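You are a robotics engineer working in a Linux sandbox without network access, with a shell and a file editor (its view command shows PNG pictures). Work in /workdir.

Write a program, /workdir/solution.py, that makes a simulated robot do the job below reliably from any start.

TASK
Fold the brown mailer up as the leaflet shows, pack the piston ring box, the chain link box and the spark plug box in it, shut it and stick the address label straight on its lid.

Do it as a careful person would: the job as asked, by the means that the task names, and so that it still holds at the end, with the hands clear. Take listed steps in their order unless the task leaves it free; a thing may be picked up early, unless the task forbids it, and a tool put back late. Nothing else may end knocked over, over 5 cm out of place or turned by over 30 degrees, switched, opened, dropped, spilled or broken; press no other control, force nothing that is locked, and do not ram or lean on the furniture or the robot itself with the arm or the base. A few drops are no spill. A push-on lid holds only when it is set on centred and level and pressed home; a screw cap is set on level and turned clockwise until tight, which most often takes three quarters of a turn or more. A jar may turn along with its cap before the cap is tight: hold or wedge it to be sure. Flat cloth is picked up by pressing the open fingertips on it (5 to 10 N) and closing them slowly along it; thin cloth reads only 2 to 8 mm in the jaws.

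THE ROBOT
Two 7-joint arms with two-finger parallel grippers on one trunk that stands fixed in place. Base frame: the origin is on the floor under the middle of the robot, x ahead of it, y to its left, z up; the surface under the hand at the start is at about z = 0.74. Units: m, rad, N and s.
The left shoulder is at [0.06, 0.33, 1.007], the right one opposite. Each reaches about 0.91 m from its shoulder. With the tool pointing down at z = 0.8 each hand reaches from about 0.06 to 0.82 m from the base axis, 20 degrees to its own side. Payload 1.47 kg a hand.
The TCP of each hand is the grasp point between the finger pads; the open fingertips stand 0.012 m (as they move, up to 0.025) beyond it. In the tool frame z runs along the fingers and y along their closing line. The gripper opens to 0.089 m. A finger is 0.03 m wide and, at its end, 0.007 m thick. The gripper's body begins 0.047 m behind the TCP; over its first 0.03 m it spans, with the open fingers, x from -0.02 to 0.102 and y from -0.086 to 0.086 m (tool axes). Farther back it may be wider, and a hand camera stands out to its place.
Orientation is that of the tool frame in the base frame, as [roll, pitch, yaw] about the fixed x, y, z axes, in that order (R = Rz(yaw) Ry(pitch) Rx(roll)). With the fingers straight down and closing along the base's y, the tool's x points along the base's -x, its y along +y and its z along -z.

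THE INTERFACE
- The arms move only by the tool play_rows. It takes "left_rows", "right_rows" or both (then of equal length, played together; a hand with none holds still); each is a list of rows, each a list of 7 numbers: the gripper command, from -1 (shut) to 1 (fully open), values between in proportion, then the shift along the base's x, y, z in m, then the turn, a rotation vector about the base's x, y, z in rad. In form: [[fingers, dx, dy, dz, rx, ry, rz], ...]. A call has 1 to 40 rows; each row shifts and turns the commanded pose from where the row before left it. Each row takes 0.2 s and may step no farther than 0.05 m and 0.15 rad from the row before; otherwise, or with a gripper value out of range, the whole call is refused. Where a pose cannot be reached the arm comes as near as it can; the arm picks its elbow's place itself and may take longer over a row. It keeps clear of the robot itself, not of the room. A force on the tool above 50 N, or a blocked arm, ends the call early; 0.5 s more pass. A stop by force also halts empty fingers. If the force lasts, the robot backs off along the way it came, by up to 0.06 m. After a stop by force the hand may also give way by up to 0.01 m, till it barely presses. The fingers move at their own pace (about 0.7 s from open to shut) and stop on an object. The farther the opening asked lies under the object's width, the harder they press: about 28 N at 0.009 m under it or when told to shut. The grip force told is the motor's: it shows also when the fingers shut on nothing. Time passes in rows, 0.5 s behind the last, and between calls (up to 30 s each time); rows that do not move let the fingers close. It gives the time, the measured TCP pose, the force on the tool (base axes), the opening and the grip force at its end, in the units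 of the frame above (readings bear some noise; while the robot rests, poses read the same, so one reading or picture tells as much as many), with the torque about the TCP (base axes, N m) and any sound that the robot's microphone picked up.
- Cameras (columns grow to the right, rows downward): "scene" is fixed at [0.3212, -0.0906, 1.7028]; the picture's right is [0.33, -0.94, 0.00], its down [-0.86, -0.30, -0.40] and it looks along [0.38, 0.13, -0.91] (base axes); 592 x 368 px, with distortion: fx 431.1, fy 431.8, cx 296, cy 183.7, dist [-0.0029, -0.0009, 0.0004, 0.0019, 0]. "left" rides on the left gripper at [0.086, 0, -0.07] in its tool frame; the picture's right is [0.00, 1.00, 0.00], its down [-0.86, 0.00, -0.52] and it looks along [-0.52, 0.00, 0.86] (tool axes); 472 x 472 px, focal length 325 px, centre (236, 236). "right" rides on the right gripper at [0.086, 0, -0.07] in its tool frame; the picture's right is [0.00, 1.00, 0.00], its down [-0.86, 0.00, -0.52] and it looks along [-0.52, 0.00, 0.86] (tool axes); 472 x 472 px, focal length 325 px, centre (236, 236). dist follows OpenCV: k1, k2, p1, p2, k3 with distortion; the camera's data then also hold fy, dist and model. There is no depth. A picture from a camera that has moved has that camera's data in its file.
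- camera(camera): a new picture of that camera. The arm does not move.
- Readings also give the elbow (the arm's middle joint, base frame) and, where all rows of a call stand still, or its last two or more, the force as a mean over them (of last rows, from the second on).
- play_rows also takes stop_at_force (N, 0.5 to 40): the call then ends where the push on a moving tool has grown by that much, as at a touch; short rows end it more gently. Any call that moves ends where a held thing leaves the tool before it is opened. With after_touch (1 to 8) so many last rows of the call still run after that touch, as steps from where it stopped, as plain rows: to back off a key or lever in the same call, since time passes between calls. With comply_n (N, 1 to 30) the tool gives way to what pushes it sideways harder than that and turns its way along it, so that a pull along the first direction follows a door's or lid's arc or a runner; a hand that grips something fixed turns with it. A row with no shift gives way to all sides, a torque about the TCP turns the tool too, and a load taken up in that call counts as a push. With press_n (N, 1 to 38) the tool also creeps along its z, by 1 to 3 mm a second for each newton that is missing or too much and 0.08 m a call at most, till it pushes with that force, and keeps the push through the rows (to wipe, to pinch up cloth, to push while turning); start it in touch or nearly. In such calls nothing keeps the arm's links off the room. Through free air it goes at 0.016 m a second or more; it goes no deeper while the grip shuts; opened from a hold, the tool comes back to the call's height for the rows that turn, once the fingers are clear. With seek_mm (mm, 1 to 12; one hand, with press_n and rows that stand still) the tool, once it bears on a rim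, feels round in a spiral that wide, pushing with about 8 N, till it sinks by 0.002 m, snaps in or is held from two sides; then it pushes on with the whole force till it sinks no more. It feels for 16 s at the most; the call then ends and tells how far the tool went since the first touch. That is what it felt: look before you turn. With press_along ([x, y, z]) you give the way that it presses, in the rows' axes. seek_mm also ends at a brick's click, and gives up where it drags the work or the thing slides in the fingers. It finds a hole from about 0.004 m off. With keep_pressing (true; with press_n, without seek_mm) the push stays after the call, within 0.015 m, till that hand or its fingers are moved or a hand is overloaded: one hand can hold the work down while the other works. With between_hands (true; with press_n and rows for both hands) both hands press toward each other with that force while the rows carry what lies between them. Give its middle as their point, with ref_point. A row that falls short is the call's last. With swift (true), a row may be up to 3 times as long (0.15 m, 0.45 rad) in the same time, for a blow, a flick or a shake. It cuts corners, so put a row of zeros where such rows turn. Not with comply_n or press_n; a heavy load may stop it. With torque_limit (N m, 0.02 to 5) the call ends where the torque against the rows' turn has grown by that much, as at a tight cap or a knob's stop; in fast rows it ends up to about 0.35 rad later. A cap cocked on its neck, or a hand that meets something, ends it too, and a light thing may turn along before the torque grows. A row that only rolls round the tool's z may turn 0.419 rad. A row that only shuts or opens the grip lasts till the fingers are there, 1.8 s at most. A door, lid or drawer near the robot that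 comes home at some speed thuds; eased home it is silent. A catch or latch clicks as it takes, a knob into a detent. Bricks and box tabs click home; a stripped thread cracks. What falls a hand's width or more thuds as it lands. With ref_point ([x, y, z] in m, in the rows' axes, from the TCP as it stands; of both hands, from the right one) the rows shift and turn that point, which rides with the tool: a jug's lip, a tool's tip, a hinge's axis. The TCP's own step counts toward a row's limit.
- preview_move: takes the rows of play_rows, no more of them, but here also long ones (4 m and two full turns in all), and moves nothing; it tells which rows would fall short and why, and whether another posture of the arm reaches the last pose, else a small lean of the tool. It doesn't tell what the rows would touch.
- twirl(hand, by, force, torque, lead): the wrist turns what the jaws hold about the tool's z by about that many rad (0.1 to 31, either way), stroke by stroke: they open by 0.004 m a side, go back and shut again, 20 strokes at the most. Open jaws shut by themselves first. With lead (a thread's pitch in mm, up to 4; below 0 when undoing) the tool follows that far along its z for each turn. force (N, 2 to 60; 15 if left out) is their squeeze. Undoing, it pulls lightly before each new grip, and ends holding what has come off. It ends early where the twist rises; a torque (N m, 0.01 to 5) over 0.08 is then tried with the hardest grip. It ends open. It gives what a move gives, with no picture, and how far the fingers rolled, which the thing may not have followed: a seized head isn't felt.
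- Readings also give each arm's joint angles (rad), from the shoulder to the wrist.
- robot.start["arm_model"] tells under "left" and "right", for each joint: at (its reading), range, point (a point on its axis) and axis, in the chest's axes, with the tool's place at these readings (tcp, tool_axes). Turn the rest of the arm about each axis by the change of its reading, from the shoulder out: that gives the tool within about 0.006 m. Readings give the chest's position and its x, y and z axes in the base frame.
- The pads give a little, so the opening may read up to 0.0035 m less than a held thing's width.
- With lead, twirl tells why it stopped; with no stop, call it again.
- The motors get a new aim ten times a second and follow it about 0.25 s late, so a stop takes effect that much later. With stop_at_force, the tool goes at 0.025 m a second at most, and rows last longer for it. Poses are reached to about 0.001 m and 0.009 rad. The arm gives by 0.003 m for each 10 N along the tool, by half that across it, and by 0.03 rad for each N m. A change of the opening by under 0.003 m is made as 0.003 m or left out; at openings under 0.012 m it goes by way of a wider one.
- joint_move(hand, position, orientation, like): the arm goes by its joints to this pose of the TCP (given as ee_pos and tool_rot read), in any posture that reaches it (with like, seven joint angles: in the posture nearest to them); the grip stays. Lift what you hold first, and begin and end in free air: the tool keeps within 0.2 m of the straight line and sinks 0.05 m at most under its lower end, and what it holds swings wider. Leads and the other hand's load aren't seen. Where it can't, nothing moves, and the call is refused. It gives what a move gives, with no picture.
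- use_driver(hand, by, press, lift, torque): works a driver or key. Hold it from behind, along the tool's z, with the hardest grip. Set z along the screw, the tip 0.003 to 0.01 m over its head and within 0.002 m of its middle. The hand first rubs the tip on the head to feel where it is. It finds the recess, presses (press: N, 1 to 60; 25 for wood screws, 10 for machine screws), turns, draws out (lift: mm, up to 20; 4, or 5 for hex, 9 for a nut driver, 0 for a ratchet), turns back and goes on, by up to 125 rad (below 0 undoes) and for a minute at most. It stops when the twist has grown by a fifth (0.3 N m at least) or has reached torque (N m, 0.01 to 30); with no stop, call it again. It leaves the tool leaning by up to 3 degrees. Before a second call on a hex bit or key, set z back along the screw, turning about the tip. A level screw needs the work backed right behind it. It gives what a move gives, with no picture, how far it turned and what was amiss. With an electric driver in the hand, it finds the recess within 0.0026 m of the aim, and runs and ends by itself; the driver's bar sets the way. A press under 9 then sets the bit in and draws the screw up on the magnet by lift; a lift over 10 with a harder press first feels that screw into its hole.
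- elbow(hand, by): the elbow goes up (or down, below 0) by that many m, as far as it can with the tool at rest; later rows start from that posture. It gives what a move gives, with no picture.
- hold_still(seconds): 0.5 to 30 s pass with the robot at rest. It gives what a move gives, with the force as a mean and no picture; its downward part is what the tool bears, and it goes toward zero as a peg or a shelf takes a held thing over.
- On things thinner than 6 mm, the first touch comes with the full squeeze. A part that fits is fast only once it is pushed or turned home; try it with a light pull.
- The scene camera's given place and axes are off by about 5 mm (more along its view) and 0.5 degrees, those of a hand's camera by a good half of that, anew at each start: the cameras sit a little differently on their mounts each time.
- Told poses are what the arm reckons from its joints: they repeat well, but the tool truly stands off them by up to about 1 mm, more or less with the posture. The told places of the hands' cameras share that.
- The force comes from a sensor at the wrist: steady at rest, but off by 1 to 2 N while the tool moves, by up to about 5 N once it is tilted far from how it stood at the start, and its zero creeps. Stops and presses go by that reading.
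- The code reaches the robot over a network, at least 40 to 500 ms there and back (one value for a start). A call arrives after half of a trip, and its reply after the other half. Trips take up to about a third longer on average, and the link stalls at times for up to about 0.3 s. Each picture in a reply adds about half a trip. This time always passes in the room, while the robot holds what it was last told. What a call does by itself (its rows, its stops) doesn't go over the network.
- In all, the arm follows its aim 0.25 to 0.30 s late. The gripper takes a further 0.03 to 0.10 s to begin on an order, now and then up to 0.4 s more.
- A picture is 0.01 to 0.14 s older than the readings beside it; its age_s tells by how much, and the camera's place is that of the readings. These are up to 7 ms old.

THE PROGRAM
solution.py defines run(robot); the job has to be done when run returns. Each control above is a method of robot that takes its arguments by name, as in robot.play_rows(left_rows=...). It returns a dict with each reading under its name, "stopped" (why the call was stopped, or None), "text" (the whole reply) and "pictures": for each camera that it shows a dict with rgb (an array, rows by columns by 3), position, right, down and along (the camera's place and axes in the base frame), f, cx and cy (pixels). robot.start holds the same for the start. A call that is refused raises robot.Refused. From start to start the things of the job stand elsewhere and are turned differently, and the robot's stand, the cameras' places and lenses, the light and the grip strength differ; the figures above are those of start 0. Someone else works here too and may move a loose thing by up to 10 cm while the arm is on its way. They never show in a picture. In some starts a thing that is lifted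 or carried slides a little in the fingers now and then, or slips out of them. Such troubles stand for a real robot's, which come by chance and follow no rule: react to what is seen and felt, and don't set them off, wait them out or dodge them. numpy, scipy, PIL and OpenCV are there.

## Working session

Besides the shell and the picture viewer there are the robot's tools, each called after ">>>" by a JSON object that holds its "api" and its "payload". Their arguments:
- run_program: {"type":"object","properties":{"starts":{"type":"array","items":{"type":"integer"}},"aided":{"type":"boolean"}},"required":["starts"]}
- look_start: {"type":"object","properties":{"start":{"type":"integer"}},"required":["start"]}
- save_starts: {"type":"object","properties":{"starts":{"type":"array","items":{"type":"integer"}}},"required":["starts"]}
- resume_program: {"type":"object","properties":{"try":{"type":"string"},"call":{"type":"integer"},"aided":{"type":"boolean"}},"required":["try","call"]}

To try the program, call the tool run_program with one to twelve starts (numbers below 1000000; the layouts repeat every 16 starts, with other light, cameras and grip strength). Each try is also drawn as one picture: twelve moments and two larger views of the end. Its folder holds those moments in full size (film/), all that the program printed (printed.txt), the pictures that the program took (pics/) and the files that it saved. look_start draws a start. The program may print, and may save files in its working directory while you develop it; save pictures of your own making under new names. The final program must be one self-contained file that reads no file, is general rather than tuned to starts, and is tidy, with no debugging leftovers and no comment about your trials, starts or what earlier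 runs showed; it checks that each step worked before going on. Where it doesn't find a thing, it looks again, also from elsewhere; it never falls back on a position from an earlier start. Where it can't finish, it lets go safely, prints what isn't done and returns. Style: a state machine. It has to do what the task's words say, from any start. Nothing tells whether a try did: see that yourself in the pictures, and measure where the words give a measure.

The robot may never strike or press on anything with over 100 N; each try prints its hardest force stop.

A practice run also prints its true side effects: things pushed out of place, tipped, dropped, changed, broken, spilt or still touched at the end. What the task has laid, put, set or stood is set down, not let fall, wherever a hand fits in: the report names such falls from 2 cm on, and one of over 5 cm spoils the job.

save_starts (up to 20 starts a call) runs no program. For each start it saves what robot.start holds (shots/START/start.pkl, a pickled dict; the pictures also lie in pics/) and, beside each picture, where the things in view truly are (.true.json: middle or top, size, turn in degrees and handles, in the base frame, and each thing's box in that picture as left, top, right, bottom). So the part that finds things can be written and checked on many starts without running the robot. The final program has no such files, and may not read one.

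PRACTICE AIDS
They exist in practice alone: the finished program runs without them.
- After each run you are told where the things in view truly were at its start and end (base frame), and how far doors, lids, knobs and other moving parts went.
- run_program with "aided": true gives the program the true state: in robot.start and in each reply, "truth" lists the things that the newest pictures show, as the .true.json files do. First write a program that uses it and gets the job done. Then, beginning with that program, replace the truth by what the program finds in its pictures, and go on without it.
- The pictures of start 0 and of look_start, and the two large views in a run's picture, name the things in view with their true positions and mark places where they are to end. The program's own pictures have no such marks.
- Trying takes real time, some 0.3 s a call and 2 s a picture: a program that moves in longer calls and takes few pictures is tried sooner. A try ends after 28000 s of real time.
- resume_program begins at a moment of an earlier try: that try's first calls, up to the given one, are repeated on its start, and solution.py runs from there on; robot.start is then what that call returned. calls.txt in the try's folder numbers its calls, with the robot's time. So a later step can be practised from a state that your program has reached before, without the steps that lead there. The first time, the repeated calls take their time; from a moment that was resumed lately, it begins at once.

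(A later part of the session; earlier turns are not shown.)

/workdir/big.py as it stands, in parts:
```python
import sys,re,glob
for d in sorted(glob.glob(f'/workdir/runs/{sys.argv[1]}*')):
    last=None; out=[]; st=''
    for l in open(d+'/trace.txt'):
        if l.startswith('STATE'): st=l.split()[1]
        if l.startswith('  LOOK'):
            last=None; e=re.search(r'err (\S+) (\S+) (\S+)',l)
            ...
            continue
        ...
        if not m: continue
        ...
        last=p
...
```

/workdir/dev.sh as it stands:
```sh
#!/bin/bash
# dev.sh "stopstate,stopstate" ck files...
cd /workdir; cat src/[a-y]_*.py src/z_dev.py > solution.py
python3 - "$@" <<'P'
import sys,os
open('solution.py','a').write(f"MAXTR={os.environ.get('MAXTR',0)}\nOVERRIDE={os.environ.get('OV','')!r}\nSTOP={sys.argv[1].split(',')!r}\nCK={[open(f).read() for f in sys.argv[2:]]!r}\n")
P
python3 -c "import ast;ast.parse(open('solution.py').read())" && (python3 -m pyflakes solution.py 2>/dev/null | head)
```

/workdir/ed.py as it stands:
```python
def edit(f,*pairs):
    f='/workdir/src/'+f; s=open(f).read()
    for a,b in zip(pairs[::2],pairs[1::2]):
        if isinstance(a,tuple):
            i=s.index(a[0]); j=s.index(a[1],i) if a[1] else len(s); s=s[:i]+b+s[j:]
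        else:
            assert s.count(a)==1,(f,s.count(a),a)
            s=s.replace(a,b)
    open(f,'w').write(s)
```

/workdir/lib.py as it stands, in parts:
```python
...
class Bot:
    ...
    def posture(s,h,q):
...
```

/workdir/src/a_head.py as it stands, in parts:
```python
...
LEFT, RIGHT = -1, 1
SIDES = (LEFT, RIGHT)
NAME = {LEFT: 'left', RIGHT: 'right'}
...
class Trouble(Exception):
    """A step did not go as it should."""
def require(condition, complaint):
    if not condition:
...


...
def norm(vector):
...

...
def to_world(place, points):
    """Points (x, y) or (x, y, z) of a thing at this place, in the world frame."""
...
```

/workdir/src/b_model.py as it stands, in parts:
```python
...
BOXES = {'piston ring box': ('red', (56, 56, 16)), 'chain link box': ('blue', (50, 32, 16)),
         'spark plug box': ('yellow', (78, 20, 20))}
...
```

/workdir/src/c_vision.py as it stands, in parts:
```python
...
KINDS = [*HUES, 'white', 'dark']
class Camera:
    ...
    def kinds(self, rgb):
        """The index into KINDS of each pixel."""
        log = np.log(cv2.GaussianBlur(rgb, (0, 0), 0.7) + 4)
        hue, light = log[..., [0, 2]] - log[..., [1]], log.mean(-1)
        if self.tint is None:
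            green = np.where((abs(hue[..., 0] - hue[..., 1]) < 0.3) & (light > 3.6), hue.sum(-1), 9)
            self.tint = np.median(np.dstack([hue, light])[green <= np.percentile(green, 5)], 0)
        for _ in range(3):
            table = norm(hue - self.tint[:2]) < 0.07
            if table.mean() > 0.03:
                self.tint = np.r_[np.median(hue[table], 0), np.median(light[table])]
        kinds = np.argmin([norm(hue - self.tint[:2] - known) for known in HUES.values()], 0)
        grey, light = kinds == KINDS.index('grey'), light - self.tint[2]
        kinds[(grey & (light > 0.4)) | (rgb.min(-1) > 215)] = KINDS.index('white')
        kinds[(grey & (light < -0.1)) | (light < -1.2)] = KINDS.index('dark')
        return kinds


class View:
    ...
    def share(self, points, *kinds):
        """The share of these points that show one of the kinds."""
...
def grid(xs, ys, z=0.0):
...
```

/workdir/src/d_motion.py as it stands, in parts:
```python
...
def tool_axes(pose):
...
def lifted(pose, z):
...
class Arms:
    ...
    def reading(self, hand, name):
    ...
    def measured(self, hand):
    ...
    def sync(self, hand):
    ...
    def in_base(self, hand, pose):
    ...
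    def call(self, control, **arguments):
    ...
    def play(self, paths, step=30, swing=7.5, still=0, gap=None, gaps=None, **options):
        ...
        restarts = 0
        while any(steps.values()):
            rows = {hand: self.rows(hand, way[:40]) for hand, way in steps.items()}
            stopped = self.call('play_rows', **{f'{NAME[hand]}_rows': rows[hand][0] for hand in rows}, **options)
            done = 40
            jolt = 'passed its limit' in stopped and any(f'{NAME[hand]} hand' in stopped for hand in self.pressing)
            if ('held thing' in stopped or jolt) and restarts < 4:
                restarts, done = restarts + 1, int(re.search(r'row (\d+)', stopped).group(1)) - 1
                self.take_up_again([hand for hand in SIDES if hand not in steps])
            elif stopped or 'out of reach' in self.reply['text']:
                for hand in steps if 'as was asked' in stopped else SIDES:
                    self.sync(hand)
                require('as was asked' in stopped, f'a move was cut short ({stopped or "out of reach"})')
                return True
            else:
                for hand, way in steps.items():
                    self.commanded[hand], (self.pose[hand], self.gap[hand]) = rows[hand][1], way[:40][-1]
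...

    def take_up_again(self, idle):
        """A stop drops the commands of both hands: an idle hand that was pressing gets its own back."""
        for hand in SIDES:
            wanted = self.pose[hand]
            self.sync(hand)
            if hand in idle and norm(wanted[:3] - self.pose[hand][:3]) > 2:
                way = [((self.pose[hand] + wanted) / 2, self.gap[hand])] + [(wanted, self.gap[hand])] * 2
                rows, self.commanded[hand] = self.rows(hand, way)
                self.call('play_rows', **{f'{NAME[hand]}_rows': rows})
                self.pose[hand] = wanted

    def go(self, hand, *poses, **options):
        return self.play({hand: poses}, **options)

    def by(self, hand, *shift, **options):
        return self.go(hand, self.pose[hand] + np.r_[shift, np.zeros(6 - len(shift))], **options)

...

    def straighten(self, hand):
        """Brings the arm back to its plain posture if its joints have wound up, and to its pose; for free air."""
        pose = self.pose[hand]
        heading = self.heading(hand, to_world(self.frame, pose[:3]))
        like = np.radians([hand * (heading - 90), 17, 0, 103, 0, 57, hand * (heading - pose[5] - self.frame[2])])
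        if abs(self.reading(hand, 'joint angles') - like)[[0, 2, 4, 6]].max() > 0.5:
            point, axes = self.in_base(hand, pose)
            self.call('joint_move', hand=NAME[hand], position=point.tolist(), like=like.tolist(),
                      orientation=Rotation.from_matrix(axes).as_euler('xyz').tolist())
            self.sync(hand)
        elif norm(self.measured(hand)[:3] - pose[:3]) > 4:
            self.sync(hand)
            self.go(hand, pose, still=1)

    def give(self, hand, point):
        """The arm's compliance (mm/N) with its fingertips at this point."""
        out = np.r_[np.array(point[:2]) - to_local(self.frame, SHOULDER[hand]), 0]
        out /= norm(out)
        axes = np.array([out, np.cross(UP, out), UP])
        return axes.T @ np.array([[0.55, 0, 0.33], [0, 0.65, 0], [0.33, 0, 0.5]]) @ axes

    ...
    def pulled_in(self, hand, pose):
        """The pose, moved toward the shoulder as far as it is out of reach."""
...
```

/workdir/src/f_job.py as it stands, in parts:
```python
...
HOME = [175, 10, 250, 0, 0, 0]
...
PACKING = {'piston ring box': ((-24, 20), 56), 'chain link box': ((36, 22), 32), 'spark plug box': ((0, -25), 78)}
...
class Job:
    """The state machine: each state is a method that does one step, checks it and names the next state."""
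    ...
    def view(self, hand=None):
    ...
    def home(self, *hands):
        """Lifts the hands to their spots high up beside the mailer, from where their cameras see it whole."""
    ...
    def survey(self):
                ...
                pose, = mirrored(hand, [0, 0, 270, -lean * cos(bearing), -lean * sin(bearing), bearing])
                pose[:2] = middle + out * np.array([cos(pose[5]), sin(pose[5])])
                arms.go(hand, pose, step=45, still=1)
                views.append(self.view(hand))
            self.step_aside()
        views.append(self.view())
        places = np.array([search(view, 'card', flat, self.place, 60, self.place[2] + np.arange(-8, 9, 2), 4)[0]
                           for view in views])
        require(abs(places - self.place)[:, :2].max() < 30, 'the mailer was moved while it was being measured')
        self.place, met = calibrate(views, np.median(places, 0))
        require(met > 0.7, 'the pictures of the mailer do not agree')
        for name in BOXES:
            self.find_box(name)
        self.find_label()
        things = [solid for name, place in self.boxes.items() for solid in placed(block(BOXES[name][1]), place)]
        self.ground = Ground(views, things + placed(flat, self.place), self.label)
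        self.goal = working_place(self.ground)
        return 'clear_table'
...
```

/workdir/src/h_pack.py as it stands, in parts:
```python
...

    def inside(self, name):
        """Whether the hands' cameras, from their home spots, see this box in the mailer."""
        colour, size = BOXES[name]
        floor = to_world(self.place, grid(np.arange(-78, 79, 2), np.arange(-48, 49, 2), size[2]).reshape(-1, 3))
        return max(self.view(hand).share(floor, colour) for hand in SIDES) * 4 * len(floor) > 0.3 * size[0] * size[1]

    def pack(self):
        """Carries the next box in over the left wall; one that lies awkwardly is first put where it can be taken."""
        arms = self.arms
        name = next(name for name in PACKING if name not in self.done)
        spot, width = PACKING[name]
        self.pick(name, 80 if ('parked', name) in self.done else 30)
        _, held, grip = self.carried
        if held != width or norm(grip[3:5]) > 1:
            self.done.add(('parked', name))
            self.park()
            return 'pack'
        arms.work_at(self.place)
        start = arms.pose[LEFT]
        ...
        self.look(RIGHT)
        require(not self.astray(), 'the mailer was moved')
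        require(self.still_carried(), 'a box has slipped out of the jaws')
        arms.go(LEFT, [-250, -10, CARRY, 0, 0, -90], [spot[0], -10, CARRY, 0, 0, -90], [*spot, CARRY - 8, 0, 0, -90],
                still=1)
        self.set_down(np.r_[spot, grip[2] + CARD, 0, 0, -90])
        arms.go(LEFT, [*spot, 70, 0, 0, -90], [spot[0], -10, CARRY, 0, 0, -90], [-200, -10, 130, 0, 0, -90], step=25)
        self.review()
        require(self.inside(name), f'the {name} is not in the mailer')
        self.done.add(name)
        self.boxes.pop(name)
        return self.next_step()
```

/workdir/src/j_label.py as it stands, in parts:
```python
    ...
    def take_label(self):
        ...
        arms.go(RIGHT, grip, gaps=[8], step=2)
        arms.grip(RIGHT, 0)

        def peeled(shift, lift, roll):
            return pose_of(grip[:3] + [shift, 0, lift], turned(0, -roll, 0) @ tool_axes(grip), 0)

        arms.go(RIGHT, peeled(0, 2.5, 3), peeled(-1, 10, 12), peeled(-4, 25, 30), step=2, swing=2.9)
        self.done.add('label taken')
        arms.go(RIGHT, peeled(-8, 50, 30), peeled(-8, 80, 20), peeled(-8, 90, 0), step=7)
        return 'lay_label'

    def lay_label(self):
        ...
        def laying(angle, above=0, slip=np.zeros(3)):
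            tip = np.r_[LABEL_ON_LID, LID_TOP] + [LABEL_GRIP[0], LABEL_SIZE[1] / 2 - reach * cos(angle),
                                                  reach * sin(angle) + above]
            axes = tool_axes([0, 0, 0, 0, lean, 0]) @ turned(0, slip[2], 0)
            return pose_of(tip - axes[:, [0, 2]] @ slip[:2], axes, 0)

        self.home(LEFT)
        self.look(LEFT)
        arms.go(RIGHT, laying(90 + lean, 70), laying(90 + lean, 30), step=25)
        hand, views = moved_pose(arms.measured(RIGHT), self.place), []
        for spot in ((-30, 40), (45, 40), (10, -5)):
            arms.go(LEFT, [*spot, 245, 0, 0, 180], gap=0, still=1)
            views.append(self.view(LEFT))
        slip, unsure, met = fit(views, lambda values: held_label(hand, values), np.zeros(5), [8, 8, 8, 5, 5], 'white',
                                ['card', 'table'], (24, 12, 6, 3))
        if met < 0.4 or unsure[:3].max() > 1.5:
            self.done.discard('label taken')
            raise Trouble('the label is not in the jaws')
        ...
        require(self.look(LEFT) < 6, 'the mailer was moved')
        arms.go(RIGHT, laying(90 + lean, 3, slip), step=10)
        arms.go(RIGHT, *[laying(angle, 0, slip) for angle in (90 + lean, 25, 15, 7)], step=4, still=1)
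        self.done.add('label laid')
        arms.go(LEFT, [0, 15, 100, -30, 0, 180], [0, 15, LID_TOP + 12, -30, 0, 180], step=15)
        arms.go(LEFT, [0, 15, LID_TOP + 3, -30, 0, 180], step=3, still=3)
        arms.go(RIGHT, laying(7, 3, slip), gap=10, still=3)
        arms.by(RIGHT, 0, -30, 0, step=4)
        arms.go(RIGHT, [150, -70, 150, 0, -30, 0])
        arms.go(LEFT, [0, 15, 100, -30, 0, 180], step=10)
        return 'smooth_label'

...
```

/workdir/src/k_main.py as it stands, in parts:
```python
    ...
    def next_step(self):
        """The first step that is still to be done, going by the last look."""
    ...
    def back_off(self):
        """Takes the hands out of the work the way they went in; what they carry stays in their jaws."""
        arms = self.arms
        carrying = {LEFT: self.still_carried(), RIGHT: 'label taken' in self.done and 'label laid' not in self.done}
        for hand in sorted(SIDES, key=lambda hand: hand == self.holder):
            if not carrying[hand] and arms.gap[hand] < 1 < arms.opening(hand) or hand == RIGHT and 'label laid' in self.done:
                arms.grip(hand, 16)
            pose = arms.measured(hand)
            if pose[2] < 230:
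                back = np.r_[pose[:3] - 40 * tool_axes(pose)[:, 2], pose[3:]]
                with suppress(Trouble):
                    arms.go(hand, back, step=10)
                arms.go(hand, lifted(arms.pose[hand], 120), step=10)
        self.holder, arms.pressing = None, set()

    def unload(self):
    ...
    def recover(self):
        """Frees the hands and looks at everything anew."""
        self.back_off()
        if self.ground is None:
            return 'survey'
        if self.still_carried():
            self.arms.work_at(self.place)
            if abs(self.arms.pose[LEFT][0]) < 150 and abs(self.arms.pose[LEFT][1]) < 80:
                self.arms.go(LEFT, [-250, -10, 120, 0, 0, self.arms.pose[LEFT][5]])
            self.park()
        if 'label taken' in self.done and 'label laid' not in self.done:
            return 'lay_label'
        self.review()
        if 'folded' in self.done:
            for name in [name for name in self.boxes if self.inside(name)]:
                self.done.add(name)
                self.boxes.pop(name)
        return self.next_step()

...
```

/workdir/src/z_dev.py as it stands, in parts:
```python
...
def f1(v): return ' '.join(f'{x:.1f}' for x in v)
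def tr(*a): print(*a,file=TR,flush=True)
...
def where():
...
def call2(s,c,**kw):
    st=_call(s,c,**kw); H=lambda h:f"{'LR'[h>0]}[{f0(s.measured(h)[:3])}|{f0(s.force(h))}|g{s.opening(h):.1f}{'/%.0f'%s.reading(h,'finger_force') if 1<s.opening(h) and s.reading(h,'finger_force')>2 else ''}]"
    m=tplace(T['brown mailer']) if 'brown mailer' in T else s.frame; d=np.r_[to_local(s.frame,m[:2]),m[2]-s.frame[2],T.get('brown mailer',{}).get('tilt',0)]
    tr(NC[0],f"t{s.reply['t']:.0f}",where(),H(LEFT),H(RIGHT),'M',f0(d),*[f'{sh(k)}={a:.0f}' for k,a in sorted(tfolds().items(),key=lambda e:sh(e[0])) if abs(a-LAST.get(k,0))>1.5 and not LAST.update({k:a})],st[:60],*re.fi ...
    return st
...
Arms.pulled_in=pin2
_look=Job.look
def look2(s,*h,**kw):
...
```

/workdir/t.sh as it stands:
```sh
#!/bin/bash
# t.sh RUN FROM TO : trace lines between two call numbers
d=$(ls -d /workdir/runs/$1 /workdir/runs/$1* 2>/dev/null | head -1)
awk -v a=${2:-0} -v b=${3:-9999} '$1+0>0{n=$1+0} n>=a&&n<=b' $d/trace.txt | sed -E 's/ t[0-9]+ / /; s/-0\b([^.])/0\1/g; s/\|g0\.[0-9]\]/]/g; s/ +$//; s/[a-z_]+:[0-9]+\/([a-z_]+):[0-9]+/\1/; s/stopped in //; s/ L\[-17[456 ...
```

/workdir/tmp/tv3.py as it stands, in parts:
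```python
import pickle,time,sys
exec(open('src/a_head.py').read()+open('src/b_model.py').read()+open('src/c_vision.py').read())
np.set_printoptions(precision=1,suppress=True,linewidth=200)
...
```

```bash
cd /workdir; cat > e.py <<'E'
from ed import edit
edit('d_motion.py',
("    def straighten(self","    def give(self"),
'''    def plain_posture(self, hand, pose):
        heading = self.heading(hand, to_world(self.frame, pose[:3]))
        return np.radians([hand * (heading - 90), 17, 0, 103, 0, 57, hand * (heading - pose[5] - self.frame[2])])

    def swing_to(self, hand, pose):
        """Goes by the joints to a pose in free air, and arrives in the arm's plain posture."""
        pose = self.pulled_in(hand, pose)
        point, axes = self.in_base(hand, pose)
        self.call('joint_move', hand=NAME[hand], position=point.tolist(), like=self.plain_posture(hand, pose).tolist(),
                  orientation=Rotation.from_matrix(axes).as_euler('xyz').tolist())
        self.pose[hand] = pose
        self.sync(hand)

    def straighten(self, hand):
        """Brings the arm back to its plain posture if its joints have wound up, and to its pose; for free air."""
        pose = self.pose[hand]
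        if abs(self.reading(hand, 'joint angles') - self.plain_posture(hand, pose))[[0, 2, 4, 6]].max() > 0.5:
            self.swing_to(hand, pose)
        elif norm(self.measured(hand)[:3] - pose[:3]) > 4:
            self.sync(hand)
            self.go(hand, pose, still=1)

''')
edit('c_vision.py',
"""        kinds[(grey & (light > 0.4))""","""        shaded = hue[..., 1] - self.tint[1] > 0.4 * light - 0.3
        kinds[(kinds == KINDS.index('yellow')) & shaded] = KINDS.index('card')
        kinds[(grey & (light > 0.4))""")
edit('j_label.py',
"peeled(-8, 90, 0), step=7)","peeled(-8, 115, 0), step=7)",
"""        arms.go(RIGHT, laying(90 + lean, 70), laying(90 + lean, 30), step=25)
""","""        arms.swing_to(RIGHT, laying(90 + lean, 100))
        arms.go(RIGHT, laying(90 + lean, 30), step=25)
""",
"""        arms.go(RIGHT, [150, -70, 150, 0, -30, 0])
        arms.go(LEFT, [0, 15, 100, -30, 0, 180], step=10)
""","""        arms.go(RIGHT, [130, -48, 190, 0, lean, 0])
        arms.go(LEFT, [0, 15, 100, -30, 0, 180], step=10)
        self.home(LEFT)
        arms.swing_to(RIGHT, HOME)
""")
edit('k_main.py',
("            pose = arms.measured(hand)","        self.holder, arms.pressing"),
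"""            pose = arms.measured(hand)
            back = np.r_[pose[:3] - 40 * tool_axes(pose)[:, 2], pose[3:]]
            for stop in (back, lifted(back, 120 if carrying[hand] else 230)) if pose[2] < 220 else ():
                with suppress(Trouble):
                    arms.go(hand, stop, step=12)
            if arms.pose[hand][2] > 150:
                arms.straighten(hand)
""",
("        if 'folded' in self.done:\n            for name","        return self.next_step()\n\n    def give_up"),
"""        if 'folded' in self.done and self.boxes:
            self.tick_off(self.next_box())
""")
edit('h_pack.py',
("    def inside(self","    def pack(self"),
'''    def next_box(self):
        return next(name for name in PACKING if name not in self.done)

    def tick_off(self, name):
        """Notes a box as packed if the hands' cameras, from their home spots, see it in the mailer."""
        colour, size = BOXES[name]
        floor = to_world(self.place, grid(np.arange(-78, 79, 2), np.arange(-48, 49, 2), size[2]).reshape(-1, 3))
        if max(self.view(hand).share(floor, colour) for hand in SIDES) * 4 * len(floor) > 0.3 * size[0] * size[1]:
            self.done.add(name)
            self.boxes.pop(name)

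''',
"""        arms = self.arms
        name = next(name for name in PACKING if name not in self.done)
""","""        arms, name = self.arms, self.next_box()
""",
"""        require(self.inside(name), f'the {name} is not in the mailer')
        self.done.add(name)
        self.boxes.pop(name)
""","""        self.tick_off(name)
        require(name in self.done, f'the {name} is not in the mailer')
""")
edit('z_dev.py',"c if c=='joint_move' else '')","c if c=='joint_move' else '',('J '+f1(s.reading(RIGHT,'joint angles'))) if 'label' in where() or c=='joint_move' else '')",
"_look=Job.look","""_tick=Job.tick_off
def tick2(s,name):
    colour,size=BOXES[name]; floor=to_world(s.place,grid(np.arange(-78,79,2),np.arange(-48,49,2),size[2]).reshape(-1,3)); vs=[s.view(h) for h in SIDES]
    tr('  TICK',name,*[f'{c}:'+f1([v.share(floor,c)*4*len(floor)/z[0]/z[1] for v in vs]) for c,z in BOXES.values()]); _tick(s,name)
Job.tick_off=tick2
_look=Job.look""")
E
python3 e.py && MAXTR=4 ./dev.sh none; W=200 ./t.sh 092_start8 0 26 | cut -c1-150; grep -n "goal" runs/092_start8/trace.txt; W=200 ./t.sh 092_start1 303 334
```

```text
STATE survey 0 1
1 step_asid L[-600 290 341|0 0 0|g88.7] R[600 289 340|0 0 0|g88.7] M -48 614 -35 0
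3 survey:1012 L[-73 608 31|0 0 0] R[600 289 340|0 0 0|g88.7] M -48 614 -35 0
4 survey:1013 L[-73 609 4|0 -1 1] R[600 289 340|0 0 0|g88.7] M -48 614 -35 0 row 13 (left hand): the force on the tool changed
5 survey:1015 L[-72 608 243|0 0 0] R[600 290 340|0 0 0|g88.7] M -48 614 -35 0
6 survey:1019 L[-113 648 270|0 0 0] R[600 289 340|0 0 0|g88.7] M -48 614 -35 0
8 survey:1019 L[-43 658 270|0 1 1] R[600 289 340|0 0 0|g88.7] M -48 614 -35 0
10 survey:1019 L[-42 579 269|0 0 0] R[600 289 340|0 0 0|g88.7] M -48 614 -35 0
12 step_asid L[-599 289 340|0 0 0] R[600 289 340|0 0 0|g88.7] M -48 614 -35 0
  PULL 1 -72 608 200 0 0 0 by 13
13 survey:1012 L[-599 289 340|0 0 0] R[-72 608 31|0 0 0] M -48 614 -35 0
14 survey:1013 L[-599 289 340|0 0 0] R[-72 608 3|0 0 1] M -48 615 -35 0 row 14 (right hand): the force on the tool change
  PULL 1 -72 608 243 0 0 0 by 32
15 survey:1015 L[-599 289 340|0 0 0] R[-53 582 241|0 0 0] M -48 615 -35 0
  PULL 1 27 649 270 0 0 0 by 26
16 survey:1019 L[-599 289 340|0 0 0] R[38 625 270|0 0 0] M -48 615 -35 0
18 survey:1019 L[-599 289 340|0 0 0] R[-44 658 269|0 0 0] M -48 615 -35 0
  PULL 1 -43 579 270 0 0 270 by 3
20 survey:1019 L[-599 289 340|0 0 0] R[-42 576 269|0 0 0] M -48 615 -35 0
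  PULL 1 -41 576 280 0 0 270 by 5
22 step_asid L[-599 289 340|0 0 0] R[600 289 339|0 0 0] M -48 615 -35 0
TROUBLE the mailer was moved while it was being measured
STATE recover 23 1
STATE survey 23 1
24 step_asid L[-599 289 340|0 0 0] R[599 289 339|0 0 0] M -48 615 -35 0
26 survey:1012 L[-71 607 29|0 0 0] R[599 289 339|0 0 0] M -48 615 -35 0
49:goal [  0. 450.   0.] edge 400.0 -0.1 0.3 -372 548 -50 -369 692 -40 -228 500 70
63:goal [  0. 450.   0.] edge 400.0 -0.1 0.3 -372 548 -50 -369 692 -40 -310 450 135
65:goal [  0. 450.   0.] edge 400.0 -0.1 0.3 -372 548 -50 -369 692 -40 -310 450 135
303 lock_side:1377 L[-35 -4 5|-1 1 28] R[95 8 15|0 2 3|g12.8/2] M 8 5 2 0
304 lock_side:1380 L[-36 -4 5|-2 1 28] R[93 9 19|8 -4 -5|g10.0/26] M 7 5 2 1
305 lock_side:1370 L[-36 -3 4|-1 1 27] R[92 12 22|4 2 -1|g13.6/4] M 7 5 2 0 Rin=123 Rri=52
306 lock_side:1374 L[-36 -3 5|0 0 1] R[93 11 20|0 1 0|g12.8] M 8 6 2 0 Rri=54 row 5 (right hand): the held thing left the tool;
307 take_up_a L[-36 -3 4|-2 1 30] R[93 11 20|0 1 0|g12.8] M 8 6 2 0
308 lock_side:1374 L[-36 -3 4|-2 1 30] R[93 12 19|-3 0 2|g12.8] M 8 6 2 0
309 lock_side:1374 L[-36 -3 4|-2 1 30] R[96 11 17|-9 4 6|g13.2/3] M 8 6 2 0 Rin=121 Rri=59
310 lock_side:1374 L[-36 -3 4|-1 1 30] R[96 11 16|-12 4 14|g13.2/4] M 8 6 2 0
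311 lock_side:1374 L[-36 -3 4|-1 2 29] R[96 10 16|-11 4 22|g13.2/3] M 8 6 2 0 Rin=118 Rri=61
312 lock_side:1374 L[-36 -3 4|-1 2 29] R[96 10 15|-11 2 23|g13.2/2] M 8 6 2 0
313 lock_side:1374 L[-36 -3 5|-1 2 29] R[97 10 15|-13 3 27|g13.2/3] M 8 6 2 0 Rin=115 Rri=64
314 lock_side:1377 L[-36 -3 4|-1 1 29] R[96 9 16|2 0 2|g12.8] M 8 6 2 0
315 lock_side:1380 L[-36 -3 5|-2 1 31] R[94 10 19|9 -4 -5|g10.0/26] M 8 6 2 1
316 lock_side:1370 L[-37 -4 5|0 0 2] R[92 12 21|-1 2 2|g13.2] M 8 6 2 0 Rin=122 Rri=53 row 2 (left hand): the force on the tool passed i
317 take_up_a L[-36 -3 4|-3 -1 32] R[93 11 20|1 2 1|g13.2] M 8 6 1 0
318 lock_side:1370 L[-36 -3 4|-3 -1 32] R[93 11 21|5 1 0|g13.2/4] M 8 6 1 0
319 lock_side:1374 L[-36 -3 5|-1 0 4] R[96 12 19|0 1 0|g12.4] M 11 6 1 0 Rri=55 row 5 (right hand): the held thing left the tool;
320 take_up_a L[-37 -3 4|-2 2 31] R[96 12 19|1 2 -1|g12.4] M 11 6 1 0
321 lock_side:1374 L[-37 -3 4|-2 2 31] R[96 12 19|2 2 -1|g12.4] M 11 6 1 0
322 lock_side:1374 L[-36 -3 4|-2 2 30] R[97 10 17|-5 3 6|g12.4] M 11 6 1 0
323 lock_side:1374 L[-36 -3 4|-2 2 30] R[97 9 16|-10 4 14|g12.4] M 11 6 1 0 FR=84 Rin=121
324 lock_side:1374 L[-36 -3 4|-1 2 30] R[97 9 15|-8 2 22|g12.0] M 11 6 1 0 Rri=58
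325 lock_side:1374 L[-36 -3 4|-1 2 30] R[98 9 15|-10 4 22|g12.0] M 11 6 1 0 Rin=118
326 lock_side:1374 L[-36 -4 4|-1 2 30] R[97 9 14|-8 2 30|g12.0] M 11 6 1 0 Rin=115 Rri=62
327 lock_side:1377 L[-36 -4 4|-2 0 30] R[97 8 15|4 1 6|g12.0] M 11 6 1 0
328 lock_side:1380 L[-38 -3 5|-5 0 32] R[96 9 19|13 -1 -5|g10.0/26] M 10 7 1 1 Lou=2
329 grip L[-37 -3 5|-4 1 31] R[97 8 17|0 1 1|g15.6] M 10 6 1 0 Rin=121 Rri=55
330 lock_side:1382 L[-37 -3 5|-4 1 31] R[93 11 22|8 -1 0|g15.6/5] M 10 7 1 0 Rin=122 Rri=49
331 lock_side:1383 L[-37 -3 5|-4 1 31] R[89 12 29|3 1 -2|g24.4] M 10 7 1 0 Rin=117 Rri=43
332 lock_side:1384 L[-38 -3 5|-4 0 32] R[87 0 90|0 1 0|g23.6] M 10 6 1 0 Rfr=86 Rin=84 Rou=52 Rri=32
TROUBLE the tabs have not clicked into the slots
STATE recover 332 1
333 back_off L[-37 -3 5|-4 0 31] R[86 -7 131|1 1 0|g23.6] M 10 6 1 0
334 back_off L[-37 -3 5|-4 0 31] R[86 -7 130|1 1 0|g23.6] M 10 6 1 0
```

```bash
cd /workdir; W=170 ./t.sh 092_start1 276 303; python3 big.py 092 8
```

```text
276 side_wall:1332 L[-37 -4 4|-2 0 27] R[106 1 41|2 1 2] M 0 0 -1 0 Rou=89
277 wait L[-37 -4 4|-2 0 27] R[107 1 41|2 1 2] M 0 0 -1 0
278 side_wall:1334 L[-37 -4 4|-2 0 26] R[185 -1 110|0 0 1] M 0 0 -1 0
279 home L[-37 -4 4|-2 0 26] M 0 0 -1 0
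280 look L[-37 -4 4|-2 0 26] R[175 -70 249|0 1 1] M 0 0 -1 0
282 look L[-37 -4 4|-2 0 26] R[175 91 250|0 0 1] M 0 0 -1 0
284 look L[-37 -4 4|-2 0 27] M 0 0 -1 0
  LOOK (1,) err -0.6 0.1 0.6 FR=85/85 Lfr=-18/-17 Rfr=90/89 BA=87/87 LI=-36/-35 TU=2/1 Lba=-29/-29 Rba=90/90 Rou=48/89 Rri=16/1 Rin=80/92 cpu0.9
STATE lock_side 284 1
285 lock_side:1360 L[-36 -5 4|-2 0 27] R[200 0 200|0 1 1] M 1 0 -1 0
286 lock_side:1361 L[-36 -5 4|-2 0 27] R[161 0 96|0 1 1|g62.4] M 1 0 -1 0 Rou=49
287 lock_side:1363 L[-36 -5 5|-1 -1 3] R[78 0 20|0 1 1|g30.8] M 2 0 -1 0 Rin=138 Rou=90 Rri=14 row 23 (right hand): the held thing left the tool
288 take_up_a L[-36 -5 5|0 0 1] R[78 0 20|0 1 1|g30.8] M 2 0 -1 0 row 1 (right hand): the held thing left the tool;
289 lock_side:1363 L[-36 -5 5|0 0 1] R[78 0 20|0 1 1|g30.8] M 2 0 -1 0
290 lock_side:1364 L[-36 -5 5|0 0 1] R[86 1 20|0 0 2|g14.8/8] M 2 1 0 0 Rin=126 Rri=46
291 lock_side:1365 L[-36 -5 5|0 0 1] R[88 0 20|1 1 1|g9.2/20] M 1 0 -1 0 Rin=122 Rri=58
292 lock_side:1367 L[-36 -5 5|1 0 1] R[87 1 20|-1 1 2|g13.6] M 3 1 0 0 Rin=123 Rri=50
293 lock_side:1368 L[-36 -4 6|0 1 2] R[87 12 24|0 0 3|g14.0/4] M 3 5 3 0
294 lock_side:1370 L[-36 -5 6|1 2 3] R[88 12 23|-2 0 3|g13.6/2] M 3 5 3 0
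295 lock_side:1374 L[-36 -5 5|0 1 1] R[92 12 22|-1 1 1|g13.2] M 7 5 2 0 Rri=53 row 4 (right hand): the held thing left the tool;
296 take_up_a L[-36 -4 5|-1 2 28] R[92 12 22|0 1 0|g13.2/2] M 7 5 2 0
297 lock_side:1374 L[-36 -4 5|-1 2 28] R[92 12 22|-2 3 2|g13.2/2] M 7 5 2 0
298 lock_side:1374 L[-36 -4 5|-1 2 28] R[95 11 20|-6 3 3|g13.2/2] M 7 5 2 0 Rri=56
299 lock_side:1374 L[-36 -4 5|-1 2 28] R[95 10 17|-9 3 7|g13.6/4] M 7 5 2 0 Rin=121 Rri=59
300 lock_side:1374 L[-36 -4 5|0 2 27] R[96 9 15|-10 5 20|g13.2/4] M 7 5 2 0
301 lock_side:1374 L[-36 -4 5|0 2 27] R[96 9 15|-9 3 21|g13.2/3] M 7 5 2 0 Rin=118 Rri=61
302 lock_side:1374 L[-36 -4 5|0 2 27] R[96 8 14|-9 3 29|g13.2/2] M 8 5 2 0 Rin=116 Rri=63
303 lock_side:1377 L[-35 -4 5|-1 1 28] R[95 8 15|0 2 3|g12.8/2] M 8 5 2 0
s/092_start1
  293 lock_side:1368 M [3.0, 1.0, 0.0, 0.0]->[3.0, 5.0, 3.0, 0.0]
  672 lay_label:1627 STOP right hand out of reach, approached as far as the arm can: row 5 (row 5: joint 1, 6 at i
  675 recover:1717/back_off:1701 STOP right hand out of reach, approached as far as the arm can: row 4 (row 4: joint 1, 6 at i
  689 lay_label:1627 STOP right hand out of reach, approached as far as the arm can: row 6 (row 6: joint 1, 6 at i
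  692 recover:1717/back_off:1701 STOP Rri=82  right hand out of reach, approached as far as the arm can: row 3 (row 3: joint 1,
  706 lay_label:1627 STOP right hand out of reach, approached as far as the arm can: row 6 (row 6: joint 1, 6 at i
  709 recover:1717/back_off:1701 STOP right hand out of reach, approached as far as the arm can: row 3 (row 3: joint 1, 6 at i
  723 lay_label:1627 STOP right hand out of reach, approached as far as the arm can: row 6 (row 6: joint 1, 6 at i
/092_start10
/092_start14
/092_start15
s/092_start5
  316 ears LOOKERR err -0.1 2.5 0.2
  461 fold_wing:1488 M [-0.0, -1.0, 0.0, 2.0]->[-1.0, -4.0, 0.0, 3.0]
  462 fold_wing:1490/wait:612 M [-1.0, -4.0, 0.0, 3.0]->[-0.0, -4.0, 0.0, 3.0]
  578 review:980/home:930 STOP right hand out of reach, approached as far as the arm can: row 6 (row 6: joint 3, 5 at i
  582 review:980/home:930 STOP right hand out of reach, approached as far as the arm can: row 2 (row 2: joint 3, 5 at i
  584 review:980/home:930 STOP right hand out of reach, approached as far as the arm can: row 2 (row 2: joint 3, 5 at i
  586 review:980/home:930 STOP right hand out of reach, approached as far as the arm can: row 2 (row 2: joint 3, 5 at i
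  588 review:980/home:930 STOP right hand out of reach, approached as far as the arm can: row 2 (row 2: joint 3, 5 at i
s/092_start8
```

```bash
cd /workdir; cat > e.py <<'E'
from ed import edit
edit('d_motion.py',
("    def take_up_again(self","    def go(self"),
'''    def take_up_again(self, idle):
        """A stop drops the commands of both hands: an idle hand that was pressing gets its own back."""
        wanted = self.pose.get(idle)
        for _ in range(4):
            for hand in SIDES:
                self.sync(hand)
            if not idle or norm(wanted[:3] - self.pose[idle][:3]) < 2:
                return
            way = [(pose, self.gap[idle]) for pose in ((self.pose[idle] + wanted) / 2, wanted, wanted)]
            rows, command = self.rows(idle, way)
            if not self.call('play_rows', **{f'{NAME[idle]}_rows': rows}):
                self.pose[idle], self.commanded[idle] = wanted, command
                return
        raise Trouble('the holding hand has lost its hold')

''',
"self.take_up_again([hand for hand in SIDES if hand not in steps])","self.take_up_again(next((hand for hand in SIDES if hand not in steps), None))")
edit('f_job.py',
"""        require(abs(places - self.place)[:, :2].max() < 30, 'the mailer was moved while it was being measured')
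""","""        require(norm(places[-1] - self.place) < 12, 'the mailer was moved while it was being measured')
""")
E
python3 e.py && MAXTR=4 ./dev.sh none
```

```text
(no output)
```

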